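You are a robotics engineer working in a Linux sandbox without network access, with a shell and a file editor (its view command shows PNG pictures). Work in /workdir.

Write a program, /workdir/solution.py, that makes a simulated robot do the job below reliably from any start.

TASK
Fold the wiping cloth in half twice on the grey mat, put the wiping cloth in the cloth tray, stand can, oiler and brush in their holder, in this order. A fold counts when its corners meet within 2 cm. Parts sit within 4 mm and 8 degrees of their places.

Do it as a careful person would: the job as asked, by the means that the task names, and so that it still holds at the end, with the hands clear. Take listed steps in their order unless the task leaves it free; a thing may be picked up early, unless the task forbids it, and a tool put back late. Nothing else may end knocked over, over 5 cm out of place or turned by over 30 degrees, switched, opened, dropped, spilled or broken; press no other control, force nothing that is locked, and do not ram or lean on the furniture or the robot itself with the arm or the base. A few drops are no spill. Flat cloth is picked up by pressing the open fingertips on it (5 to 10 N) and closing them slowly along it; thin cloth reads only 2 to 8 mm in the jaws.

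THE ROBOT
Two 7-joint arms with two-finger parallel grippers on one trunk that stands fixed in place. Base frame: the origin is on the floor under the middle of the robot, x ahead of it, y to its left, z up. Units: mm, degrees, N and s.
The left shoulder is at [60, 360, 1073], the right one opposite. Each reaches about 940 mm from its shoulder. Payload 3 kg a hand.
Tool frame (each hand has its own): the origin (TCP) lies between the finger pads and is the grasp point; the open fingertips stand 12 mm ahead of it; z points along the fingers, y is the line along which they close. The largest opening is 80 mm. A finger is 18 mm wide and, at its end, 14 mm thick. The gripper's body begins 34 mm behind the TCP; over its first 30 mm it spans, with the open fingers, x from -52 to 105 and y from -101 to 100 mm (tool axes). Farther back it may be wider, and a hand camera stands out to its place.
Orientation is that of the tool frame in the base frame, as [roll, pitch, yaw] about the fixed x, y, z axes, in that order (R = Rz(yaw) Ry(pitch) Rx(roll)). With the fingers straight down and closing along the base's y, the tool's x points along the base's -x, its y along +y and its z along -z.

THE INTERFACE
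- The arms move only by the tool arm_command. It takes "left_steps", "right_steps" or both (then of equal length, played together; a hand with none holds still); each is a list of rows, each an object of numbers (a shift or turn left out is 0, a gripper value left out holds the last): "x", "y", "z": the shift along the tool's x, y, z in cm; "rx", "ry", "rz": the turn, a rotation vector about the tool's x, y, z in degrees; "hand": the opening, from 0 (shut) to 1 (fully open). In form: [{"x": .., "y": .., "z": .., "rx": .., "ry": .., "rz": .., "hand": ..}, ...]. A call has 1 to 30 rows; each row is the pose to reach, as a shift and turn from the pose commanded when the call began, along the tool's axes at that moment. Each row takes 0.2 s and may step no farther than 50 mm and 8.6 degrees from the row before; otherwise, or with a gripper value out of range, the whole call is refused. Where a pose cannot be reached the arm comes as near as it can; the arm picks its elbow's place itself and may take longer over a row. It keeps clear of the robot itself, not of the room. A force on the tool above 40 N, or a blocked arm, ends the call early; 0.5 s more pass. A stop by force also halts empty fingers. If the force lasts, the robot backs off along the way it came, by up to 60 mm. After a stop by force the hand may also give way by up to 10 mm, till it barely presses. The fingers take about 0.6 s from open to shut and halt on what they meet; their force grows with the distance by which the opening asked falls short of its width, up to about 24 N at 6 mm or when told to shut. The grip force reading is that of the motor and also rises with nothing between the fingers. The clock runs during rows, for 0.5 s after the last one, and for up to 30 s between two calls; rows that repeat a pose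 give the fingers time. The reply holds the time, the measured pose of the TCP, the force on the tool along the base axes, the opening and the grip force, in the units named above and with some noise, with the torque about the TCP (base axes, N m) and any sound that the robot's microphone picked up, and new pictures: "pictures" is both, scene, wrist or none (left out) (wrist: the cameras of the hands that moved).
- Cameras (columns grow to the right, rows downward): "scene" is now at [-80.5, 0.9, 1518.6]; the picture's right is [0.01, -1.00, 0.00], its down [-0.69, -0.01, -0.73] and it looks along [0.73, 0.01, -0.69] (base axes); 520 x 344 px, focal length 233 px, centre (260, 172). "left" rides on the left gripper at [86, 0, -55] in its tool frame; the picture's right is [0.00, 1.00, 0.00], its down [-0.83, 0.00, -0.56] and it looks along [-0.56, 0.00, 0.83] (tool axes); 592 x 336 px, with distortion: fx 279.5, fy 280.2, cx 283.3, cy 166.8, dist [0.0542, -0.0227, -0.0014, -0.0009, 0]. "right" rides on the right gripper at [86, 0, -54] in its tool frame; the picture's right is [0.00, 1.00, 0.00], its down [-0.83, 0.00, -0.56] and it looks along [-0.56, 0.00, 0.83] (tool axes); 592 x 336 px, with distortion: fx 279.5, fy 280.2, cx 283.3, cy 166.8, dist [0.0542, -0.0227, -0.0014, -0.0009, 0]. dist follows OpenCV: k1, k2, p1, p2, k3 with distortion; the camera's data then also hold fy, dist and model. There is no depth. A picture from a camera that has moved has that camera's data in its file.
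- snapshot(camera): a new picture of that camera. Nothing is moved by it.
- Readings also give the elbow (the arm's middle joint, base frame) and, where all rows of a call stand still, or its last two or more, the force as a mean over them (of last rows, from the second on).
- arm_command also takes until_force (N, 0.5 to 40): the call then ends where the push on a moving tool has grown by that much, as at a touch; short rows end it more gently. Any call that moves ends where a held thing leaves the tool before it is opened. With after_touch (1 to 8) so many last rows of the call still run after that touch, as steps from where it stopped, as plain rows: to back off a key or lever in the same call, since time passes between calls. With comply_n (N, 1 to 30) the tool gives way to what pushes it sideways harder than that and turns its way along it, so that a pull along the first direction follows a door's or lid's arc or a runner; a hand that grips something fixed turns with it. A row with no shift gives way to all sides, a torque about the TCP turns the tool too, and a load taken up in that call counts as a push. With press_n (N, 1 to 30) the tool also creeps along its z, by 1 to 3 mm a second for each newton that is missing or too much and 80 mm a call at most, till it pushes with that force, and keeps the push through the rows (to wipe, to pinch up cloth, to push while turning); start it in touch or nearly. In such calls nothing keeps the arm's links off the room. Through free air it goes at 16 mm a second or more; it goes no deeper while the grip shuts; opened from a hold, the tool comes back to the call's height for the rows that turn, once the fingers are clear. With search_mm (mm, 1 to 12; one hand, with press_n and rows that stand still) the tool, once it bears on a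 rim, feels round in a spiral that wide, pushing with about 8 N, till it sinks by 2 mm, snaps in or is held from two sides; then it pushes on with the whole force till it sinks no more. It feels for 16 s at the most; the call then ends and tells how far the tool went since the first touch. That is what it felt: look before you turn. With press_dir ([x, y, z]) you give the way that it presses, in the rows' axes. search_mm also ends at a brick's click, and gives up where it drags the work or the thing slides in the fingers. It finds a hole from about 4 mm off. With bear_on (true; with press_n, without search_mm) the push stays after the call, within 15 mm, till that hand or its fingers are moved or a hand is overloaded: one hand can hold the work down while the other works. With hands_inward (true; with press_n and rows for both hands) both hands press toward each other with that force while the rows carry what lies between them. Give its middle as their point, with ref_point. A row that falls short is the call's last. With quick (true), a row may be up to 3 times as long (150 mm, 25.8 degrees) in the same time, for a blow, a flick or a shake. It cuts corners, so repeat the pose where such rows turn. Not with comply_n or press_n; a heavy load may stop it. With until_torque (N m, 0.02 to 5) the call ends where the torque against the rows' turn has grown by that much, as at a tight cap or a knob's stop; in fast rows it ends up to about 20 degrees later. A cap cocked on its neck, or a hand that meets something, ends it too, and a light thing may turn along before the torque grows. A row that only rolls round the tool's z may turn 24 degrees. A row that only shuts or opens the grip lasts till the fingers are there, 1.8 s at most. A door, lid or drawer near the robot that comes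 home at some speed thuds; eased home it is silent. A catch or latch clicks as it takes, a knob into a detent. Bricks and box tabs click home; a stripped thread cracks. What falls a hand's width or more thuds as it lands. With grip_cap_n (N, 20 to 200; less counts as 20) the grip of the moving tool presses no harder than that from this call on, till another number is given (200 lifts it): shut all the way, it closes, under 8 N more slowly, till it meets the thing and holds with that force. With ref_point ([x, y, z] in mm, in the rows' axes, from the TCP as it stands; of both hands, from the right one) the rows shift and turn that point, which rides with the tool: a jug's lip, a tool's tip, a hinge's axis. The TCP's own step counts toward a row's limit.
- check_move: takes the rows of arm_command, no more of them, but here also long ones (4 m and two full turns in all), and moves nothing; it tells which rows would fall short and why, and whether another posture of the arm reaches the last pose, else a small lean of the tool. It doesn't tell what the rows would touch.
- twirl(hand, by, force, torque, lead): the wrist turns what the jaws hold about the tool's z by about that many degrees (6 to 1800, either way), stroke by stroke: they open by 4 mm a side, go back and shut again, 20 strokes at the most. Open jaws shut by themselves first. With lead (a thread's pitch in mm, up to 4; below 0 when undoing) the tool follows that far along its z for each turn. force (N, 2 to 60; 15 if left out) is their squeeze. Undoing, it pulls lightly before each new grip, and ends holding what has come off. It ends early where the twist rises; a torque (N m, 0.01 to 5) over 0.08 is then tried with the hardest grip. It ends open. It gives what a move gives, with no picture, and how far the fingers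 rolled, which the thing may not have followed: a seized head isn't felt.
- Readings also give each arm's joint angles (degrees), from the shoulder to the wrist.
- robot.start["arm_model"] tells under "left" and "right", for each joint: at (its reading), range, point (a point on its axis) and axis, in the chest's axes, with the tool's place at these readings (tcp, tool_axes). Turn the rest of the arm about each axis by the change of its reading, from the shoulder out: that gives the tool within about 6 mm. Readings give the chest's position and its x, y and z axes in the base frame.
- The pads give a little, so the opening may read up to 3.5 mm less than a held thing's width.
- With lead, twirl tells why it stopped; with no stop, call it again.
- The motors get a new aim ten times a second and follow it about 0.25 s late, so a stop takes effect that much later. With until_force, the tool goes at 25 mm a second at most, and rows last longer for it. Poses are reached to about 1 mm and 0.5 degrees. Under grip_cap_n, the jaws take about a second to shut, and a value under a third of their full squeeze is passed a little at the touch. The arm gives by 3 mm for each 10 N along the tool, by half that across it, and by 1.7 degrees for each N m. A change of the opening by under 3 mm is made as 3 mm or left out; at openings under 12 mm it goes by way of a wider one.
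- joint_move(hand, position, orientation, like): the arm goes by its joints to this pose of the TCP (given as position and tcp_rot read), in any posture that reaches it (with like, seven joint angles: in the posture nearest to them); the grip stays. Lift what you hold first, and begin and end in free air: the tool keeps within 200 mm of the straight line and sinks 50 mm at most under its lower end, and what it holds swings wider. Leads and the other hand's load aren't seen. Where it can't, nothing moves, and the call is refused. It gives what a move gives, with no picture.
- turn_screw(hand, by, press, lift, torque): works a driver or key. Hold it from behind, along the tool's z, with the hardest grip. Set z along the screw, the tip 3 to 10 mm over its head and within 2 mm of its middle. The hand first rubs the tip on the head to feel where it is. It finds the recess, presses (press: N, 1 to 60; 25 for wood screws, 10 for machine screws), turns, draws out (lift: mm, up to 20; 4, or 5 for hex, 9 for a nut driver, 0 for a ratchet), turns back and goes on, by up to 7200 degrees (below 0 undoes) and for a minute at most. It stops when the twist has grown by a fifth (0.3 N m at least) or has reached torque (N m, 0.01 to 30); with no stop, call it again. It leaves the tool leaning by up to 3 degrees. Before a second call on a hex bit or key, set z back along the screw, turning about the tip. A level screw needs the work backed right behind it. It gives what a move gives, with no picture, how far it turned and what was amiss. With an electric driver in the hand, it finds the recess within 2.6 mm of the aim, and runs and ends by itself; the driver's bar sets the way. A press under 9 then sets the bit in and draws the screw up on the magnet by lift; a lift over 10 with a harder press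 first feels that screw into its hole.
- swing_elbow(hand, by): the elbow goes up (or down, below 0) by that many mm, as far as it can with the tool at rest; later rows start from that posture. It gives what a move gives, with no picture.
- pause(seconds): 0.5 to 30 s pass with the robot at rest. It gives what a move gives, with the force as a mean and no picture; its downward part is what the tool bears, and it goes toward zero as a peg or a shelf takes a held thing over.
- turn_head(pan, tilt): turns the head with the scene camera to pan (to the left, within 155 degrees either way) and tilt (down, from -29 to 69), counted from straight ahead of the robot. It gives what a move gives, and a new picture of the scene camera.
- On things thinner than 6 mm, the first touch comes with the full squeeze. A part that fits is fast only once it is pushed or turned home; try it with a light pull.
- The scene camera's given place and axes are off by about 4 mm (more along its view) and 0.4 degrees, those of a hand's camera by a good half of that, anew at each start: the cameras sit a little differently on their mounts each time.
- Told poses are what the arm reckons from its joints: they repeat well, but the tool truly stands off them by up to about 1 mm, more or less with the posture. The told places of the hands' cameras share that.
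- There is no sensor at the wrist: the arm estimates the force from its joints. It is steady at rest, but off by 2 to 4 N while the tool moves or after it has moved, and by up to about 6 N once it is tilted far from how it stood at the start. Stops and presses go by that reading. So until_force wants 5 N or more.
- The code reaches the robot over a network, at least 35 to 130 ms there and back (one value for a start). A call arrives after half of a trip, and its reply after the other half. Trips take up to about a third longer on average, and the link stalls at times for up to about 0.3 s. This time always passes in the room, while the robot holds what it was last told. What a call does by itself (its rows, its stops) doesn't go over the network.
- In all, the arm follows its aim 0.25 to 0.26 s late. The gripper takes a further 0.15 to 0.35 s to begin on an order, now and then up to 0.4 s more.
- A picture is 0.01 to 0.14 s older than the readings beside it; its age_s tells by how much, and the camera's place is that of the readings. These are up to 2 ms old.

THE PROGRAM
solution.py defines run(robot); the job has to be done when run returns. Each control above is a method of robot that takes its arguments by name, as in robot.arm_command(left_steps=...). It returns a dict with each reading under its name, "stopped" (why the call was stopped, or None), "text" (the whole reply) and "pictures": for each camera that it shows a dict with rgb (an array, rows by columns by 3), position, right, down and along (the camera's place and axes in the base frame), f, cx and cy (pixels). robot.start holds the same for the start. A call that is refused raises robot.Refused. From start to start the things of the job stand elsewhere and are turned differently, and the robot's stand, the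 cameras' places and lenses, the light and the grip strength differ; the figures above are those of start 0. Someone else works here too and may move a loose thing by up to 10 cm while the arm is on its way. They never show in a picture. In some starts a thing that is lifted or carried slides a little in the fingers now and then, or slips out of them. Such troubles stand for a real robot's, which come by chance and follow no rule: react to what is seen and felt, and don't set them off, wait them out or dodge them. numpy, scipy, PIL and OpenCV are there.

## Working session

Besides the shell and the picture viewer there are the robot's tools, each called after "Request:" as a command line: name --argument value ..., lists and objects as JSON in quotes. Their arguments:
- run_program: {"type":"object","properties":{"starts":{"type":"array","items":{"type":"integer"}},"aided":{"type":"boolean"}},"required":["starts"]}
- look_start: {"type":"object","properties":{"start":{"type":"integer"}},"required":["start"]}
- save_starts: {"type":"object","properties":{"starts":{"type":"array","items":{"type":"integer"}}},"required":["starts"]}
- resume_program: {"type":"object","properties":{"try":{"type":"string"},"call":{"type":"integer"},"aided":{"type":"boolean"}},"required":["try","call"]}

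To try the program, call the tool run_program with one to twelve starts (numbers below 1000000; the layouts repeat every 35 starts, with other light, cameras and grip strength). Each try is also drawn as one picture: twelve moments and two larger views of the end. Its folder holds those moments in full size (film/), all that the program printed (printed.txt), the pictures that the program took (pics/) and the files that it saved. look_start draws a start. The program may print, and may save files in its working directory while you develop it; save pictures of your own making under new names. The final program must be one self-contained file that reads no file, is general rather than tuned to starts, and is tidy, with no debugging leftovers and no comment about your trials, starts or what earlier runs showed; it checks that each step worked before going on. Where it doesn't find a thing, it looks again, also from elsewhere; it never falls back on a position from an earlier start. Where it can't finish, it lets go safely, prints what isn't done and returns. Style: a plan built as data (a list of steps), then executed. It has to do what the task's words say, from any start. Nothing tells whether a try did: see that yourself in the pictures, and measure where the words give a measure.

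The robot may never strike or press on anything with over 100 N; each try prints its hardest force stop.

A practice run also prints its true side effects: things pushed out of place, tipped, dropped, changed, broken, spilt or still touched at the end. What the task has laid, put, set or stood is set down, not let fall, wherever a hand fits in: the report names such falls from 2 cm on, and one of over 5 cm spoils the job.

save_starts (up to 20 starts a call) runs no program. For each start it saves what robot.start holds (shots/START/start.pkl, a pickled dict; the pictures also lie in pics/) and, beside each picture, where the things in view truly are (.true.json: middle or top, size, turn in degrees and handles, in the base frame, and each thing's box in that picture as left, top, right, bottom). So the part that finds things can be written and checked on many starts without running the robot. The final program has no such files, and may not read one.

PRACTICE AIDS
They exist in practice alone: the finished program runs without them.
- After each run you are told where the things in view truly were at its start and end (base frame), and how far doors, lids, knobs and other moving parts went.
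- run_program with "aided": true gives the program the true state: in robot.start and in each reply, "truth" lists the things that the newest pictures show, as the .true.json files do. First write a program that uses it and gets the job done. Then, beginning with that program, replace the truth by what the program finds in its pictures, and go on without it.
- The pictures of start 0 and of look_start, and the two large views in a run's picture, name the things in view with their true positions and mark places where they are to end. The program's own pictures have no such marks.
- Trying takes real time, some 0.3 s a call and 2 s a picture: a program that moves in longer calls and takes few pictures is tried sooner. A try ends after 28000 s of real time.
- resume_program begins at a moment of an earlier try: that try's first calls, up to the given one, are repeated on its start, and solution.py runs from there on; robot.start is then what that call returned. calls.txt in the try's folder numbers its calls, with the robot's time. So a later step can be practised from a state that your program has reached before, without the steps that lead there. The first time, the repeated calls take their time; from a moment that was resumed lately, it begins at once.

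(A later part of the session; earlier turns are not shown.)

```bash
cd /workdir; ls; ls src dev; wc -l src/*; cat src/a_base.py src/b_arms.py
```

```text
dev
pics
runs
shots
solution.py
src
start0
survey.py
dev:
cam.py
col.py
dbg.py
e1.py
e10.py
e11.py
e12.py
e13.py
e14.py
e15.py
e16.py
e2.py
e3.py
e4.py
e5.py
e6.py
e7.py
e8.py
e9.py
f2.py
ids.py
k0.py
k1.py
k2.py
last.py
lib.py
lib0.py
lib1.py
m1.py
m2.py
m3.py
mk.sh
mk2.sh
mock.py
mont.py
reach.py
t1.py
t2.py
t3.py
t4.py
t5.py
t6.py
t7.py
tail.py
top.py

src:
a_base.py
b_arms.py
c_vision.py
d_tools.py
e_job.py
f_cloth.py
g_stand.py
h_plan.py
   74 src/a_base.py
   97 src/b_arms.py
  161 src/c_vision.py
  129 src/d_tools.py
  156 src/e_job.py
  196 src/f_cloth.py
  261 src/g_stand.py
   56 src/h_plan.py
 1130 total
"""Fold the wiping cloth twice, put it in its tray, stand can, oiler and brush in their holder.

Lengths are in mm, angles in degrees, places in the robot's base frame.
"""
import itertools
import re
from dataclasses import dataclass

import cv2
import numpy as np
from scipy.ndimage import gaussian_filter1d, map_coordinates
from scipy.optimize import least_squares
from scipy.spatial.transform import Rotation

HANDS = ("left", "right")
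SIDE = {"left": 1, "right": -1}
UP = np.array([0.0, 0.0, 1.0])
FINGERS_DOWN = np.diag([-1.0, 1.0, -1.0])
FULL_OPENING = 80.0
TIP = 12.0  # the fingertips stand this far ahead of the TCP


class Failed(Exception):
    """A step did not work."""


class Slipped(Failed):
    """A carried tool left the fingers."""


# ---------------------------------------------------------------- geometry

def vec(*values):
    return np.array(values, float)


def norm(v):
    return np.linalg.norm(v, axis=-1)


def unit(v):
    return v / norm(v)[..., None]


def heading(v):
    return np.degrees(np.arctan2(v[1], v[0]))


def towards(angle):
    return vec(np.cos(np.radians(angle)), np.sin(np.radians(angle)))


def at_height(xy, z):
    xy = np.asarray(xy, float)[..., :2]
    return np.concatenate([xy, np.broadcast_to(z, xy.shape[:-1])[..., None]], axis=-1)


def pose(xy, z, yaw=0.0, lean=0.0, roll=0.0):
    """A hand pose. At yaw 0 the hand's camera is on the robot's side and the jaws close along y;
    lean tips the hand toward its camera, roll swings the fingertips to its left."""
    return vec(xy[0], xy[1], z, yaw, lean, roll)


def tool_axes(p):
    return Rotation.from_euler("ZYX", [p[3], -p[4], p[5]], degrees=True).as_matrix() @ FINGERS_DOWN


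def shifted(p, by):
    return p + np.r_[by, np.zeros(6 - len(by))]


def raised(p, by):
    return shifted(p, by * UP)


# ---------------------------------------------------------------- moving the arms

def in_steps(goals, step, turn):
    """The poses after the first, with more put between so that no step is too long."""
    result = []
    for a, b in zip(goals, goals[1:]):
        count = max(norm((b - a)[:, :3]).max() / step, abs(b - a)[:, 3:].sum(-1).max() / turn)
        result.extend(np.linspace(a, b, max(1, int(np.ceil(count - 0.04))) + 1)[1:])
    return result


class Arms:
    """Moves the hands along straight lines between poses and keeps the newest readings."""

    def __init__(self, robot):
        self.robot = robot
        self.readings = dict(robot.start)
        self.carrying = None  # the hand that carries a tool
        self.aim = {h: pose((0, 0), 0) for h in HANDS}  # the pose that each hand was last told
        self.aim = {h: self.where(h) for h in HANDS}
        chest = vec(*robot.start["chest position"])
        self.shoulder = {h: chest + robot.start["arm_model"][h]["point"][0] for h in HANDS}

    def where(self, hand):
        rotation = Rotation.from_euler("xyz", self.readings[hand + "_tcp_rot"], degrees=True).as_matrix()
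        yaw, pitch, roll = Rotation.from_matrix(rotation @ FINGERS_DOWN).as_euler("ZYX", degrees=True)
        yaw += 360 * round((self.aim[hand][3] - yaw) / 360)
        return vec(*self.readings[hand + "_position"], yaw, -pitch, roll)

    def opening(self, hand):
        return self.readings[hand + "_opening"]

    def grip_force(self, hand):
        return self.readings[hand + "_grasp_force"]

    def reaches(self, hand, p):
        """Whether the wrist is within the arm's length and its last joint within its range."""
        along = tool_axes(p)[:, 2]
        arm = p[:3] - 210 * along - self.shoulder[hand]
        wrist = arm - 88 * unit(arm - (arm @ along) * along)
        return norm(wrist) < 702 and -105 < (heading(arm) - p[3]) * SIDE[hand] < 190

    def row(self, hand, goal, opening):
        inverse = tool_axes(self.aim[hand]).T
        shift = inverse @ (goal[:3] - self.aim[hand][:3]) / 10
        turn = Rotation.from_matrix(inverse @ tool_axes(goal)).as_rotvec(degrees=True)
        row = dict(zip(("x", "y", "z", "rx", "ry", "rz"), map(float, [*shift, *turn])))
        if opening is not None:
            row["hand"] = float(np.clip(opening / FULL_OPENING, 0, 1))
        return row

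    def command(self, goals, openings, **options):
        """One arm_command. Returns how many rows ran and why it stopped, or None."""
        reply = self.robot.arm_command(**{h + "_steps": [self.row(h, *row) for row in zip(poses, openings)]
                                          for h, poses in goals.items()}, **options)
        self.readings.update(reply)
        stop, short = reply["stopped"], "out of reach" in reply["text"]
        at_row = re.search(r"row (\d+)", reply["text"] if short else stop or "")
        done = int(np.clip(int(at_row.group(1)), 1, len(openings))) if at_row else len(openings)
        for hand, poses in goals.items():
            self.aim[hand] = poses[done - 1].copy()
            miss = self.where(hand) - self.aim[hand]
            self.aim[hand] += miss * (1 if stop or short or options or norm(miss[:3]) > 2 else 0.3)
        if self.carrying and self.opening(self.carrying) < 3:
            raise Slipped("it slipped out of the fingers")
        if short:
            raise Failed("a pose is out of the arm's reach")
        return done, stop

    def move(self, paths, opening=None, step=40.0, turn=7.5, rest=0, **options):
        """Takes each hand through its poses, all in step. Returns True where a guarded move
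        (until_force) ended at a touch; any other stop by force fails."""
        hands = list(paths)
        goals = np.stack([np.atleast_2d(paths[h]) for h in hands], axis=1)
        goals = [*goals, *[goals[-1]] * rest]
        while goals:
            goals = in_steps([np.array([self.aim[h] for h in hands]), *goals], step, turn)
            size = int(np.ceil(len(goals) / np.ceil(len(goals) / 30)))
            done, stop = self.command(dict(zip(hands, np.stack(goals[:size], axis=1))), [opening] * size, **options)
            goals = goals[done:]
            if stop and "left the tool" not in stop:
                if "until_force" in options:
                    return True
                raise Failed(f"the arm was stopped ({stop})")
        return False

    def lift(self, hands, by, **options):
        return self.move({h: raised(self.aim[h], by) for h in hands}, **options)

    def jaws(self, hands, openings, **options):
        """Runs the jaws through the openings with the hands at rest."""
        openings = list(openings)
        while openings:
            done, stop = self.command({h: [self.aim[h]] * len(openings) for h in hands}, openings, **options)
            openings = openings[done:] if stop and "left the tool" in stop else []
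```

```bash
cd /workdir; cat src/e_job.py src/f_cloth.py src/h_plan.py
```

```text
# ---------------------------------------------------------------- what is known of the bench

BENCH_HEIGHT = 740.0  # the usual height of a bench; the hands' cameras measure it
MAT_SIZE = (404.0, 430.0)
TRAY_SIZE, TRAY_HEIGHT = (220.0, 220.0), 30.0
HOLDER_SIZE, HOLDER_HEIGHT, HOLE_DEPTH = (60.0, 160.0), 36.0, 30.0
CLEAR = 165.0  # a TCP this far over the bench passes over everything on it
CAMERA = vec(86, 0, -55)  # a hand's camera in its tool frame ...
SIGHT = vec(-0.415, 0, 0.91)  # ... and the middle of what it sees past the fingers
MOUNT_SPREAD = (1.0, 1.0, 1.0, 0.1, 0.1, 0.1)


@dataclass
class Patch:
    """A level rectangle."""
    centre: np.ndarray
    angle: float
    size: tuple

    def spot(self, x, y):
        return self.centre + x * towards(self.angle) + y * towards(self.angle + 90)

    def local(self, points):
        return (points[..., :2] - self.centre) @ np.transpose([towards(self.angle), towards(self.angle + 90)])

    def margin(self, points):
        """How far inside the points are; below zero outside."""
        return (vec(*self.size) / 2 - abs(self.local(points))).min(-1)

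    def block(self, top):
        return at_height([self.spot(x, y) for x in np.arange(-0.5, 0.51, 0.1) * self.size[0]
                          for y in np.arange(-0.5, 0.51, 0.05) * self.size[1]], top)


class Job:
    """The robot and what it has found so far."""

    def __init__(self, robot):
        self.robot = robot
        self.arms = Arms(robot)
        self.mounts = {h: np.zeros(6) for h in HANDS}
        self.z = BENCH_HEIGHT
        self.mat = self.tray = self.holder = self.cloth = None
        self.holes = {}   # tool: middle of its hole
        self.places = {}  # tool: (foot, axis)
        self.homes = []   # where tools have stood on the bench

    def on_mat(self, ahead, left):
        """A point counted from the mat's near right corner."""
        return self.mat.spot(ahead - self.mat.size[0] / 2, left - self.mat.size[1] / 2)

    def scene(self, pan, tilt):
        return View(self.robot.turn_head(pan=pan, tilt=tilt)["pictures"]["scene"])

    def picture(self, hand):
        return View(self.robot.snapshot(camera=hand)["pictures"][hand], self.mounts[hand])

    def travel(self, goals, opening=None, rest=0):
        """Takes hands up, across and down to their goals."""
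        paths = {}
        for hand, goal in goals.items():
            here = self.arms.aim[hand]
            paths[hand] = [raised(p, max(0, self.z + CLEAR - p[2])) for p in (here, goal)] + [goal]
        self.arms.move(paths, opening, rest=rest)

    def park(self, *hands):
        goals = {h: pose(self.arms.shoulder[h][:2] + (390, 70 * SIDE[h]), self.z + 310) for h in hands}
        if any(norm(goal - self.arms.aim[h]) > 5 for h, goal in goals.items()):
            self.travel(goals)

    def look(self, hand, target, yaw, lean, distance):
        """A picture of a point from that distance, or from as near to that pose as the arm reaches."""
        goal = pose((0, 0), 0, yaw, lean)
        goal[:3] = target - tool_axes(goal) @ (CAMERA + distance * SIGHT)
        goal[2] = max(goal[2], self.z + CLEAR)
        back = unit(self.arms.shoulder[hand][:2] - goal[:2])
        for pull in range(0, 400, 10):
            if self.arms.reaches(hand, shifted(goal, pull * back)):
                self.travel({hand: shifted(goal, pull * back)}, rest=2)
                return self.picture(hand)
        raise Failed("no pose to look from")


# ---------------------------------------------------------------- steps: the survey

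def survey_bench(job):
    """Rough places of mat, tray and holder from the head's camera."""
    job.park(*HANDS)
    wanted = {"mat": ("light", MAT_SIZE, 0, 6), "tray": ("light", TRAY_SIZE, TRAY_HEIGHT, 5),
              "holder": ("wood", HOLDER_SIZE, HOLDER_HEIGHT - 6, 5)}
    for pan, tilt in ((0, 45), (-20, 50), (20, 50)):
        view = job.scene(pan, tilt)
        for name, (colour, size, height, step) in list(wanted.items()):
            angles = np.arange(-42, 43, 6)
            centre, k, contrast = search_outline(view, view.mask(colour), [rectangle(0, size, a) for a in angles],
                                                 job.z + height, (750, 0), 360, step)
            if contrast > 0.25:
                setattr(job, name, Patch(centre, angles[k], size))
                del wanted[name]
        if not wanted:
            return
    raise Failed("cannot see the " + " or the ".join(wanted))


def measure_mat(job):
    """Measures the mat from several sides, and with it the bench's height and the left camera's mount."""
    mat = job.mat
    views = [job.look("left", at_height(mat.spot(x, y), job.z), mat.angle + yaw, lean, distance)
             for x, y, yaw, lean, distance in ((-40, 0, 0, -10, 450), (-130, -130, 50, 10, 330), (-130, -130, 0, 20, 330),
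                                               (-150, -100, -165, -20, 350), (-60, -80, -90, 0, 380))]
    values, share = fit_outline(views, lambda v, _: {"light": rectangle(v[:3], v[4:6], v[3])},
                                np.r_[mat.centre, job.z, mat.angle, mat.size, np.zeros(6)],
                                np.r_[[30] * 6, MOUNT_SPREAD], (36, 20, 8, 4, 2), with_mount=True)
    if share < 0.6:
        raise Failed("cannot make out the mat's edges")
    job.mat, job.z = Patch(values[:2], values[3], tuple(values[4:6])), values[2]
    job.mounts["left"][:] = values[-6:]


def measure_holder(job):
    """Measures the holes from several sides, and with them the right camera's mount."""
    top = job.z + HOLDER_HEIGHT
    job.park("left")
    first = job.look("right", at_height(job.holder.centre, top), 0, -5, 300)
    found = [search_outline(first, -np.log(first.rgb[..., 0] + 10), [flat_circle(0, t.hole)], top,
                            job.holder.centre, 100, 1) for t in TOOLS]
    holes = np.array([centre for centre, _, _ in found])
    views = [first] + [job.look("right", at_height(holes.mean(0), top), yaw, lean, distance)
                       for yaw, lean, distance in ((-60, 10, 250), (0, 20, 220), (90, 20, 220), (170, -20, 230))]

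    def rims(v, _):
        return {"shade": np.hstack([flat_circle(np.r_[v[2 * i:2 * i + 2], v[6]], t.hole) for i, t in enumerate(TOOLS)])}

    values, share = fit_outline(views, rims, np.r_[holes.ravel(), top, np.zeros(6)],
                                np.r_[[30] * 6, 0.5, MOUNT_SPREAD], (7, 4, 2), with_mount=True)
    if share < 0.7:
        raise Failed("cannot make out the holder's holes")
    holes = values[:6].reshape(3, 2)
    job.holes = dict(zip(TOOLS, at_height(holes, values[6])))
    job.holder = Patch(0.53 * holes[0] + 0.47 * holes[2], heading(holes[0] - holes[2]) - 90, HOLDER_SIZE)
    job.mounts["right"][:] = values[-6:]


def measure_tray(job):
    for yaw in (0, 50):
        tray, rim = job.tray, job.z + TRAY_HEIGHT
        view = job.look("right", at_height(tray.centre, rim), yaw, -10, 420)
        angles = np.arange(-44, 45, 2)
        centre, k, contrast = search_outline(view, view.mask("light"), [rectangle(0, TRAY_SIZE, a) for a in angles],
                                             rim, tray.centre, 130, 3)
        if contrast > 0.3:
            job.tray = Patch(centre, angles[k], TRAY_SIZE)
            return
    raise Failed("cannot make out the tray")


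# ---------------------------------------------------------------- steps: the cloth

class Cloth(Patch):
    """The cloth's outline from above. Its corners run near left, near right, far right, far left."""

    def __init__(self, corners):
        near_left, near_right, far_right, far_left = self.corners = corners
        ahead = (far_left + far_right - near_left - near_right) / 2
        across = (near_left + far_left - near_right - far_right) / 2
        super().__init__(corners.mean(0), heading(ahead + (across[1], -across[0])), vec(norm(ahead), norm(across)))


@dataclass(frozen=True)
class Slide:
    """How the left fingertips slide the cloth over the mat."""
    hold: float     # they press this far ahead of its middle
    way: tuple      # (ahead, left, turn) of its middle; the first two from the mat's near right corner
    opening: float


@dataclass(frozen=True)
class Fold:
    """How both hands pinch up the line that is to be the fold, and where they lay it."""
    inset: float     # from the cloth's side edges
    short: float     # of the cloth's middle line: laying it down draws the lower half in
    lean: float      # outward, to keep the hands apart
    force: float
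    openings: tuple  # at the touch, after gathering, when holding
    ease: float      # how far the hands ease off before the jaws shut
    end: tuple       # (ahead, left) from the mat's near right corner


def fit_corners(views, corners, z):
    """Lays the corners on the cloth's edges next to them. Returns them and the share of edge seen."""
    ways = [at_height(unit(np.roll(corners, k, axis=0) - corners), 0) for k in (1, -1)]

    def edges(v, _):
        return {"blue": np.hstack([line(c + 8 * along, c + 45 * along, -inward, 10) for a, b in (ways, ways[::-1])
                                   for c, along, inward in zip(at_height(v.reshape(4, 2), z), a, b)])}

    values, share = fit_outline(views, edges, corners.ravel(), np.full(8, 20.0), (8, 4, 3))
    return values.reshape(4, 2), share


def see_cloth(job, view, centre, z):
    """The cloth in a view, if any, and whether all of it shows."""
    grid = floor_grid(centre, 380, 1)
    plan = view.sample(view.mask("blue"), at_height(grid, z))
    on_bench = np.maximum(job.mat.margin(grid), job.tray.margin(grid)) > -50
    contours, _ = cv2.findContours(((plan > 0.5) & on_bench).astype(np.uint8), cv2.RETR_EXTERNAL, cv2.CHAIN_APPROX_NONE)
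    contour = max(contours, key=cv2.contourArea, default=None)
    if contour is None or cv2.contourArea(contour) < 4000:
        return None, False
    border = contour[:, 0, 1], contour[:, 0, 0]
    whole = not cv2.dilate(np.isnan(plan).astype(np.uint8), np.ones((13, 13)))[border].any()
    points = grid[border]
    angle = (cv2.minAreaRect(points.astype(np.float32))[2] - job.mat.angle + 45) % 90 - 45 + job.mat.angle
    corners = np.array([points[(points @ towards(angle + a)).argmax()] for a in (135, -135, -45, 45)])
    return Cloth(fit_corners([view], corners, z)[0] if whole else corners), whole


def find_cloth(job, centre, hand="left", height=3):
    """Looks for the cloth round a point, then farther round, until all of it is in view."""
    for yaw, distance in ((0, 500), (0, 560), (-60 * SIDE[hand], 600), (30 * SIDE[hand], 650)):
        view = job.look(hand, at_height(centre, job.z), job.mat.angle + yaw, -15, distance)
        cloth, whole = see_cloth(job, view, centre, job.z + height)
        if whole:
            job.cloth = cloth
            return cloth
        centre = cloth.centre if cloth else job.mat.centre
    raise Failed("cannot find the cloth")


def press(job, hands, force):
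    for hand in hands:
        if not job.arms.lift([hand], -28, step=4, until_force=5):
            raise Failed("the fingertips do not feel the mat")
    job.arms.jaws(hands, [None] * 4, press_n=force)


def gather(job, hands, force, openings, ease=0):
    """Pinches up the cloth under the fingertips. True where every hand holds some."""
    arms, (wide, gathered, shut) = job.arms, openings
    press(job, hands, force)
    arms.jaws(hands, np.linspace(wide, gathered, int((wide - gathered) / 3.3) + 1)[1:], press_n=force)
    if ease:
        arms.move({h: shifted(arms.aim[h], -ease * tool_axes(arms.aim[h])[:, 2]) for h in hands})
    arms.jaws(hands, [*np.linspace(gathered, shut, max(1, int((gathered - shut) / 4.5)) + 1)[1:], shut])
    return all(arms.grip_force(h) > 1.5 or arms.opening(h) > shut + 0.4 for h in hands)


def slide_cloth(job, slide):
    arms, way = job.arms, slide.way
    goal = job.on_mat(*way[-1][:2])
    job.park("right")
    cloth = job.cloth or find_cloth(job, job.mat.centre)
    for _ in range(4):
        job.travel({"left": pose(cloth.spot(slide.hold, 0), job.z + 28, cloth.angle)}, slide.opening, rest=1)
        press(job, ["left"], 5)
        path = [pose(job.on_mat(ahead, left) + slide.hold * towards(job.mat.angle + turn), arms.aim["left"][2],
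                     job.mat.angle + turn) for ahead, left, turn in way]
        arms.move({"left": path}, step=10, turn=5, press_n=5)
        arms.lift(["left"], 45)
        before, cloth = cloth, find_cloth(job, goal)
        if norm(cloth.centre - goal) < 20 and abs(cloth.angle - job.mat.angle) < 8:
            return
        if norm(cloth.centre - before.centre) > 10:
            way = [(*way[-1][:2], 0)]
    raise Failed("the cloth does not follow the fingertips")


def fold_grips(job, fold, out, height):
    """The hands' poses over the middles of the cloth's side edges."""
    middles = dict(zip(HANDS, (job.cloth.corners[:2] + job.cloth.corners[:1:-1]) / 2))
    across = unit(middles["left"] - middles["right"])
    angle = heading(across) - 90
    return {h: pose(middles[h] + SIDE[h] * (out - fold.inset) * across - fold.short * towards(angle),
                    job.z + height, angle - 90 * SIDE[h], fold.lean) for h in HANDS}


def pinch_fold(job, fold):
    """Pinches up the cloth at both ends of its middle line. False where it has moved or a hand misses it."""
    job.travel(fold_grips(job, fold, 30, 115), fold.openings[0], rest=2)
    corners, share = fit_corners([job.picture(h) for h in HANDS], job.cloth.corners, job.z + 3)
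    if share < 0.5 or norm(corners - job.cloth.corners).max() > 10:
        return False
    job.cloth = Cloth(corners)
    over, down = fold_grips(job, fold, 0, 50), fold_grips(job, fold, 0, 24)
    job.arms.move({h: [over[h], down[h]] for h in HANDS}, rest=1)
    return gather(job, HANDS, fold.force, fold.openings, fold.ease)


def let_go(job, hands):
    job.arms.jaws(hands, [30] * 3)
    job.arms.move({h: shifted(job.arms.aim[h], np.r_[5 * towards(job.mat.angle), 60]) for h in hands}, step=15)


def fold_cloth(job, fold):
    """Lifts the cloth by its middle line, so that the halves hang together, and draws it back over
    the bench's edge onto the mat."""
    arms = job.arms
    for _ in range(4):
        if pinch_fold(job, fold):
            break
        let_go(job, HANDS)
        job.park("right")
        find_cloth(job, job.cloth.centre)
    else:
        raise Failed("cannot pinch up the cloth")
    half = job.cloth.size * (0.5, 1)
    span = norm((arms.aim["left"] - arms.aim["right"])[:2]) + 0.5
    ahead, left = fold.end

    def both(*points):
        return {h: [pose(job.on_mat(x, left + SIDE[h] * span / 2), job.z + height, job.mat.angle - 90 * SIDE[h], fold.lean)
                    for x, height in points] for h in HANDS}

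    arms.lift(HANDS, 70, step=15)
    here = job.mat.local(job.cloth.centre)[0] + job.mat.size[0] / 2
    arms.move(both((here, half[0] + 36), (-43, half[0] + 36), (-43, half[0] / 2)), step=20, rest=2)
    arms.move(both((22, 50), (ahead - 50, 34), (ahead, 25 + fold.ease / 2)), step=12)
    let_go(job, HANDS)
    job.park("right")
    cloth = find_cloth(job, job.on_mat(ahead - half[0] / 2 + 15, left), height=5)
    if abs(cloth.size - half).max() > 20:
        raise Failed("the corners do not meet")


def put_in_tray(job):
    """Takes the folded cloth by its fold, which faces the tray, and draws it over the rim."""
    arms = job.arms
    for _ in range(4):
        job.park("left")
        measure_tray(job)
        cloth = find_cloth(job, job.cloth.centre, "right", 6)
        grip = pose(cloth.spot(0, 14 - cloth.size[1] / 2), job.z + 28, cloth.angle)
        job.travel({"right": grip}, 44, rest=1)
        if gather(job, ["right"], 6, (44, 14, 3)):
            break
        let_go(job, ["right"])
    else:
        raise Failed("cannot pinch up the folded cloth")
    tray = job.tray
    path = [pose(grip[:2] + (5, -5), job.z + 50, cloth.angle), pose(grip[:2] + (25, -25), job.z + 65, cloth.angle)]
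    path += [pose(tray.spot(x, y), job.z + height, tray.angle, lean, roll)
             for x, y, height, lean, roll in ((-26, 75, 65, 0, 0), (-6, 20, 52, 3, -5), (-3, -40, 32, 4, -15))]
    arms.move({"right": path}, step=10)
    arms.jaws(["right"], [25] * 3)
    arms.move({"right": [shifted(path[-1], (0, -5, 10)), shifted(path[-1], (0, 15, 78))]}, step=10)
    check_tray(job)


def check_tray(job):
    if job.tray.margin(find_cloth(job, job.tray.centre, "right", 12).corners).min() < 0:
        raise Failed("the cloth is not wholly in the tray")

# ---------------------------------------------------------------- the plan

def check_all(job):
    """A last look at the cloth and the tools."""
    check_tray(job)
    find_tools(job, TOOLS)
    for tool in TOOLS:
        if tool not in job.places or not in_its_hole(job, tool):
            stand_in_holder(job, tool)


def withdraw(job):
    """Sets down whatever the hands still hold and takes them away."""
    arms = job.arms
    arms.carrying = None
    holding = [h for h in HANDS if arms.grip_force(h) > 2.5 and arms.opening(h) > 1.5]
    if holding:
        arms.lift(holding, job.z + 18 - min(arms.aim[h][2] for h in holding), step=4, until_force=5)
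        arms.jaws(holding, [max(map(arms.opening, holding)) + 18] * 4)
    job.park(*HANDS)


PLAN = [
    ("survey the bench", survey_bench),
    ("measure the mat", measure_mat),
    ("measure the holder", measure_holder),
    ("square the cloth to the mat", slide_cloth, Slide(hold=-97, way=((154, 175, 0),), opening=80)),
    ("fold the cloth in half", fold_cloth,
     Fold(inset=14, short=1, lean=0, force=7, openings=(40, 11, 2.5), ease=0, end=(167, 175))),
    ("turn the cloth for the second fold", slide_cloth,
     Slide(hold=0, way=((142, 175, 15), (153, 165, 75), (153, 135, 90)), opening=80)),
    ("fold the cloth in half again", fold_cloth,
     Fold(inset=17, short=4, lean=9, force=10, openings=(80, 28, 3), ease=7, end=(154, 115))),
    ("turn the fold toward the tray", slide_cloth, Slide(hold=0, way=((142, 115, -30), (177, 100, -90)), opening=60)),
    ("put the cloth in the tray", put_in_tray),
    *[(f"stand the {tool.name} in the holder", stand_in_holder, tool) for tool in TOOLS],
    ("check the result", check_all),
]


def run(robot):
    job = Job(robot)
    for number, (name, step, *details) in enumerate(PLAN):
        try:
            step(job, *details)
        except (Failed, robot.Refused) as trouble:
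            print(f"Could not {name}: {trouble}.")
            print("Not done: " + "; ".join(rest[0] for rest in PLAN[number:]) + ".")
            break
    else:
        print("The cloth is folded and in its tray; can, oiler and brush stand in the holder.")
    try:
        withdraw(job)
    except (Failed, robot.Refused) as trouble:
        print(f"Could not take the hands away: {trouble}.")
```

```bash
cd /workdir; cat src/c_vision.py src/d_tools.py
```

```text
# ---------------------------------------------------------------- pictures

# How strongly a pixel shows a colour; each is linear across an edge.
COLOURS = {
    "light": lambda r, g, b: (r + g + b) / 3,
    "blue": lambda r, g, b: b - r,
    "red": lambda r, g, b: r - 1.25 * np.maximum(g, b),
    "green": lambda r, g, b: g - np.maximum(r, b),
    "yellow": lambda r, g, b: np.minimum(r, g) - 1.35 * b,
    "wood": lambda r, g, b: 3 * np.minimum(r - g, g - b),
    "shade": lambda r, g, b: 255 - r,
}
FINGER_ROW = 238  # a hand's camera shows its own fingers below this row


class View:
    """A picture and the camera that took it. mount corrects the camera's told place and axes."""

    def __init__(self, picture, mount=None):
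        self.rgb = picture["rgb"].astype(np.float32)[:None if mount is None else FINGER_ROW]
        self.mount = np.zeros(6) if mount is None else mount
        self.told_place = vec(*picture["position"])
        self.told_axes = Rotation.from_matrix(np.transpose([picture[k] for k in ("right", "down", "along")]))
        self.focal = vec(picture["f"], picture.get("fy", picture["f"]))
        self.middle = vec(picture["cx"], picture["cy"])
        self.dist = picture.get("dist", [0.0] * 5)

    def frame(self, mount=None):
        mount = self.mount if mount is None else mount
        axes = self.told_axes * Rotation.from_rotvec(mount[3:], degrees=True)
        return self.told_place + self.told_axes.apply(mount[:3]), axes.as_matrix()

    def project(self, points, mount=None):
        place, axes = self.frame(mount)
        local = (points - place) @ axes
        x, y = np.moveaxis(local[..., :2] / np.maximum(local[..., 2:], 1.0), -1, 0)
        k1, k2, p1, p2, k3 = self.dist
        r2 = np.minimum(x * x + y * y, 2.0)
        scale = 1 + r2 * (k1 + r2 * (k2 + r2 * k3))
        bent = np.stack([x * scale + 2 * p1 * x * y + p2 * (r2 + 2 * x * x),
                         y * scale + 2 * p2 * x * y + p1 * (r2 + 2 * y * y)], axis=-1)
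        return bent * self.focal + self.middle

    def strength(self, colour):
        return COLOURS[colour](*np.moveaxis(self.rgb, -1, 0))

    def mask(self, colour):
        """From 0 to 1: how surely each pixel has the colour, whatever the light."""
        brightest = self.rgb.max(-1)
        if colour == "black":
            return np.clip((55 - brightest) / 20, 0, 1)
        if colour == "light":
            return np.clip((self.rgb[..., 2] - 85) / 50, 0, 1)
        return np.clip((self.strength(colour) / (brightest + 10) - 0.2) / 0.25, 0, 1)

    def sample(self, image, points, mount=None):
        """The image's values where the points show; NaN for points out of view."""
        pixels = self.project(points, mount)
        return map_coordinates(image, np.moveaxis(pixels[..., ::-1], -1, 0), order=1, cval=np.nan)


# An outline is an array of three rows: points, the way along it, and the way out of the shape.

def line(start, end, outward, count):
    points = np.linspace(start, end, count)
    return np.stack(np.broadcast_arrays(points, unit(end - start), outward))


def arc(centre, radius, a, b, angles, outward=None):
    cos, sin = np.cos(angles)[:, None], np.sin(angles)[:, None]
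    radial = a * cos + b * sin
    return np.stack(np.broadcast_arrays(centre + radius * radial, b * cos - a * sin,
                                        radial if outward is None else outward))


def flat_circle(centre, radius):
    return arc(centre, radius, vec(1, 0, 0), vec(0, 1, 0), np.linspace(0, 2 * np.pi, 40, endpoint=False))


def rectangle(centre, size, angle):
    sides = []
    for k in range(4):
        out, along = at_height(towards(angle + 90 * k), 0), at_height(towards(angle + 90 * k + 90), 0)
        middle, half = centre + out * size[k % 2] / 2, 0.44 * size[1 - k % 2]
        sides.append(line(middle - half * along, middle + half * along, out, 24))
    return np.hstack(sides)


def find_edges(view, image, outline, reach, mount):
    """Looks across the outline, up to reach, for where the image falls most steeply. Returns which
    points are in view, which have an edge, and for those the plane through it in the camera's axes."""
    points, along, outward = outline
    place, axes = view.frame(mount)
    across = unit(np.cross(along, points - place))
    across *= np.where((across * outward).sum(-1) < 0, -1, 1)[:, None]
    pixel = norm(points - place)[:, None] / view.focal[0]
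    offsets = np.maximum(reach, 3 * pixel) * np.linspace(-1, 1, 49)
    values = view.sample(image, points[:, None] + offsets[..., None] * across[:, None], mount)
    in_view = np.isfinite(values).all(1)
    fall = -gaussian_filter1d(np.nan_to_num(values), 3.0, order=1, mode="nearest") * pixel / np.diff(offsets[:, :2])
    steepest = fall.argmax(1)
    found = in_view & (steepest > 3) & (steepest < 45) & (fall.max(1) > 2.5)
    weights = np.maximum(fall - 0.6 * fall.max(1, keepdims=True), 0) * (abs(np.arange(49) - steepest[:, None]) < 9)
    offset = (weights * offsets).sum(1) / (weights.sum(1) + 1e-9)
    planes = unit(np.cross(along, points + offset[:, None] * across - place)) @ axes
    return in_view, found, (planes / pixel)[found]


def fit_outline(views, shapes, guess, spread, reaches=(8, 4, 2), with_mount=False):
    """Adjusts the values of a model until its outlines lie on the edges in the views.
    shapes(values, camera place) gives {colour: outline}; spread is how far each guess may be off.
    With with_mount the last six values correct the camera's mount.
    Returns the values and the share of the outline that lies on an edge."""
    values = guess = np.array(guess, float)

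    def misses(v, matches):
        result = []
        for view, edges in zip(views, matches):
            place, axes = view.frame(v[-6:] if with_mount else None)
            for colour, outline in shapes(v, place).items():
                _, found, planes = edges[colour]
                result.append((((outline[0][found] - place) @ axes) * planes).sum(-1))
        return np.concatenate(result)

    def cost(v, matches, tolerance):
        miss = misses(v, matches) / tolerance
        return np.r_[np.sign(miss) * np.sqrt(np.log1p(miss * miss)) * tolerance, 2 * (v - guess) / spread]

    for reach in reaches:
        mount = values[-6:] if with_mount else None
        matches = [{colour: find_edges(view, view.strength(colour), outline, reach, mount)
                    for colour, outline in shapes(values, view.frame(mount)[0]).items()} for view in views]
        values = least_squares(cost, values, args=(matches, reach / 3), x_scale=spread, max_nfev=15).x
    in_view = sum(edges[0].sum() for match in matches for edges in match.values())
    return values, (abs(misses(values, matches)) < 1.2).sum() / max(in_view, 20)


def floor_grid(centre, half, step):
    ticks = np.arange(-half, half + step / 2, step)
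    return np.asarray(centre)[:2] + np.stack(np.meshgrid(ticks, ticks, indexing="ij"), axis=-1)


def search_outline(view, image, outlines, z, centre, half, step):
    """Slides flat outlines over a level plane round centre to where the image is highest just inside
    and lowest just outside. Returns the place, the index of the best outline and its contrast."""
    size = int(max(abs(o[0]).max() for o in outlines) / step) + 4
    grid = floor_grid(centre, (half // step + size) * step, step)
    plan = view.sample(image, at_height(grid, z))
    count = len(plan) - 2 * size

    def under(points):
        return np.stack([plan[i:i + count, j:j + count] for i, j in np.rint(points[:, :2] / step).astype(int) + size])

    scores = []
    for points, _, outward in outlines:
        contrast = np.nan_to_num(under(points - 2 * step * outward) - under(points + 2 * step * outward))
        scores.append(np.sort(contrast, axis=0)[:3 * len(points) // 4].mean(0))
    k, i, j = np.unravel_index(np.argmax(scores), np.shape(scores))
    return grid[i + size, j + size], k, scores[k][i, j]


# ---------------------------------------------------------------- the three tools

@dataclass(frozen=True)
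class Tool:
    """A round tool that stands on its foot. Its place is a pair: the foot's middle and the axis."""
    name: str
    profile: tuple  # (height, radius) from the foot up
    bands: tuple    # (from, to, colour); the first band has the colour that marks the tool
    grip: float     # height at which the fingers take it
    hole: float     # radius of its hole in the holder

    @property
    def length(self):
        return self.profile[-1][0]

    @property
    def colour(self):
        return self.bands[0][2]

    def radius(self, height):
        return np.interp(height, *zip(*self.profile))

    def surface(self, foot, axis=UP):
        heights = np.linspace(0, self.length, 14)[:, None, None]
        a = unit(np.cross(axis, vec(1, 0, 0) if abs(axis[0]) < 0.7 else vec(0, 1, 0)))
        rim = arc(0, 1, a, np.cross(axis, a), np.linspace(0, 2 * np.pi, 12, endpoint=False))[0]
        return (foot + heights * axis + self.radius(heights) * rim).reshape(-1, 3)

    def outline(self, foot, axis, camera):
        """The borders of its marking colour as seen from a camera."""
        side = unit(np.cross(axis, camera - foot))
        near = np.cross(side, axis)
        distance, level = (camera - foot) @ near, (camera - foot) @ axis
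        parts = []
        for low, high, colour in self.bands:
            if colour != self.colour:
                continue
            radius = self.radius((low + high) / 2)
            graze = min(radius / distance, 0.9)
            for sign in (-1, 1):
                out = graze * near + sign * np.sqrt(1 - graze ** 2) * side
                parts.append(line(foot + (low + 3) * axis + radius * out, foot + (high - 3) * axis + radius * out,
                                  out, int(high - low) // 3))
            for height, sign in ((low, -1), (high, 1)):
                face_shows = not 4 < height < self.length - 4 and sign * (level - height) > 0
                if sign < 0 or high == self.bands[0][1] or high > self.length - 4:
                    parts.append(arc(foot + height * axis, radius, -near if face_shows else near, side,
                                     np.linspace(-1, 1, 13), sign * axis))
        return np.hstack(parts)

    def likeness(self, views, feet, axes):
        """For many places at once: how well the colours in the views fit the tool standing there."""
        total = 0
        for view in views:
            side = unit(np.cross(axes, view.frame()[0] - feet))[:, None]
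            near = np.cross(side, axes[:, None])
            marked = view.mask(self.colour)
            for low, high, colour in self.bands:
                heights = np.linspace(low + 3, high - 3, max(2, int(high - low) // 15))[:, None]
                middle, radius = feet[:, None] + heights * axes[:, None], self.radius(heights)
                mask = marked if colour == self.colour else (view.mask(colour) - marked) / 2
                for sign in (-1, 1):
                    score = np.nan_to_num(view.sample(mask, middle + radius * (0.8 * near + sign * 0.6 * side)))
                    score -= np.nan_to_num(view.sample(marked, middle + sign * (radius + 4) * side)) / 2
                    total = total + score.sum(1) / (2 * len(views))
        return total / sum(max(2, int(high - low) // 15) * (1 if colour == self.colour else 0.5)
                           for low, high, colour in self.bands)


CAN = Tool("can", ((0, 20), (89, 20), (96, 17.3), (125, 17.3)),
           ((3, 89, "red"), (89, 96, "light"), (96, 123, "red")), 110, 21)
OILER = Tool("oiler", ((0, 14), (60, 14), (70, 8), (82, 8), (85, 2.5), (104, 1)),
             ((29.5, 59.5, "green"), (0, 29, "light"), (60, 69, "light"), (70, 82, "green")), 83, 15)
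BRUSH = Tool("brush", ((0, 9.7), (70, 9.7), (71, 8.5), (88, 8.5), (110, 11), (118, 10)),
             ((0.5, 69.6, "yellow"), (88, 118, "black")), 89, 11)
TOOLS = (CAN, OILER, BRUSH)


def fit_tool(tool, views, foot, axis, spread, reaches=(8, 4, 2)):
    """Refines a tool's place. spread: how far its grip point may be off along x, y, z, and its tilt."""
    def place(v):
        turned = Rotation.from_rotvec(v[3:], degrees=True).apply(axis)
        return v[:3] - tool.grip * turned, turned

    values, share = fit_outline(views, lambda v, camera: {tool.colour: tool.outline(*place(v), camera)},
                                np.r_[foot + tool.grip * axis, 0, 0, 0], vec(*spread, spread[3], spread[3]), reaches)
    return (*place(values), share)


def search_tool(tool, views, region):
    """Looks for a tool in any posture whose marking colour shows at some of the region's points."""
    votes = sum(np.nan_to_num(v.sample(v.mask(tool.colour), region)) > 0.5 for v in views)
    if votes.max() < 2:
        return None
    spots = region[votes >= max(2, np.percentile(votes[votes >= 2], 70))]
    spots = spots[np.linspace(0, len(spots) - 1, 250).astype(int)]
    postures = np.array([UP] + [np.r_[towards(a) * np.cos(e), np.sin(e)]
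                                for e in np.radians([-20, 0, 20, 40, 65]) for a in range(0, 360, 12)])
    axes = np.tile(postures, (len(spots), 1))
    feet = np.repeat(spots, len(postures), axis=0) - np.mean(tool.bands[0][:2]) * axes
    best = tool.likeness(views, feet, axes).argmax()
    foot, axis, share = fit_tool(tool, views, feet[best], axes[best], (20, 20, 20, 20), (10, 7, 4, 2))
    return (foot, axis) if share > 0.5 and tool.likeness(views, foot[None], axis[None])[0] > 0.35 else None


# The hand as boxes in its tool frame: (x from, to, half width in y, z from, to).
HAND_BOXES = ((-21, 21, 102, -100, -34), (-53, 0, 18, -82, -46), (20, 70, 10, -95, -55),
              (66, 106, 18, -75, -36), (-60, 60, 60, -230, -95))


def finger_boxes(opening):
    return (-9, 9, opening / 2 + 14, -8, TIP), (-11, 11, opening / 2 + 26, -34, -8)


def room(p, opening, points):
    """The least distance from the points to the hand at a pose; with no opening, to its body alone."""
    local = (points - p[:3]) @ tool_axes(p)
    least = np.inf
    for x0, x1, half, z0, z1 in HAND_BOXES + (finger_boxes(opening) if opening else ()):
        outside = np.maximum(vec(x0, -half, z0) - local, local - vec(x1, half, z1))
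        least = min(least, norm(np.maximum(outside, 0)).min())
    return least


def lowest(p, boxes):
    corners = [c for x0, x1, half, z0, z1 in boxes for c in itertools.product((x0, x1), (-half, half), (z0, z1))]
    return p[2] + (np.array(corners) @ tool_axes(p)[2]).min()
```

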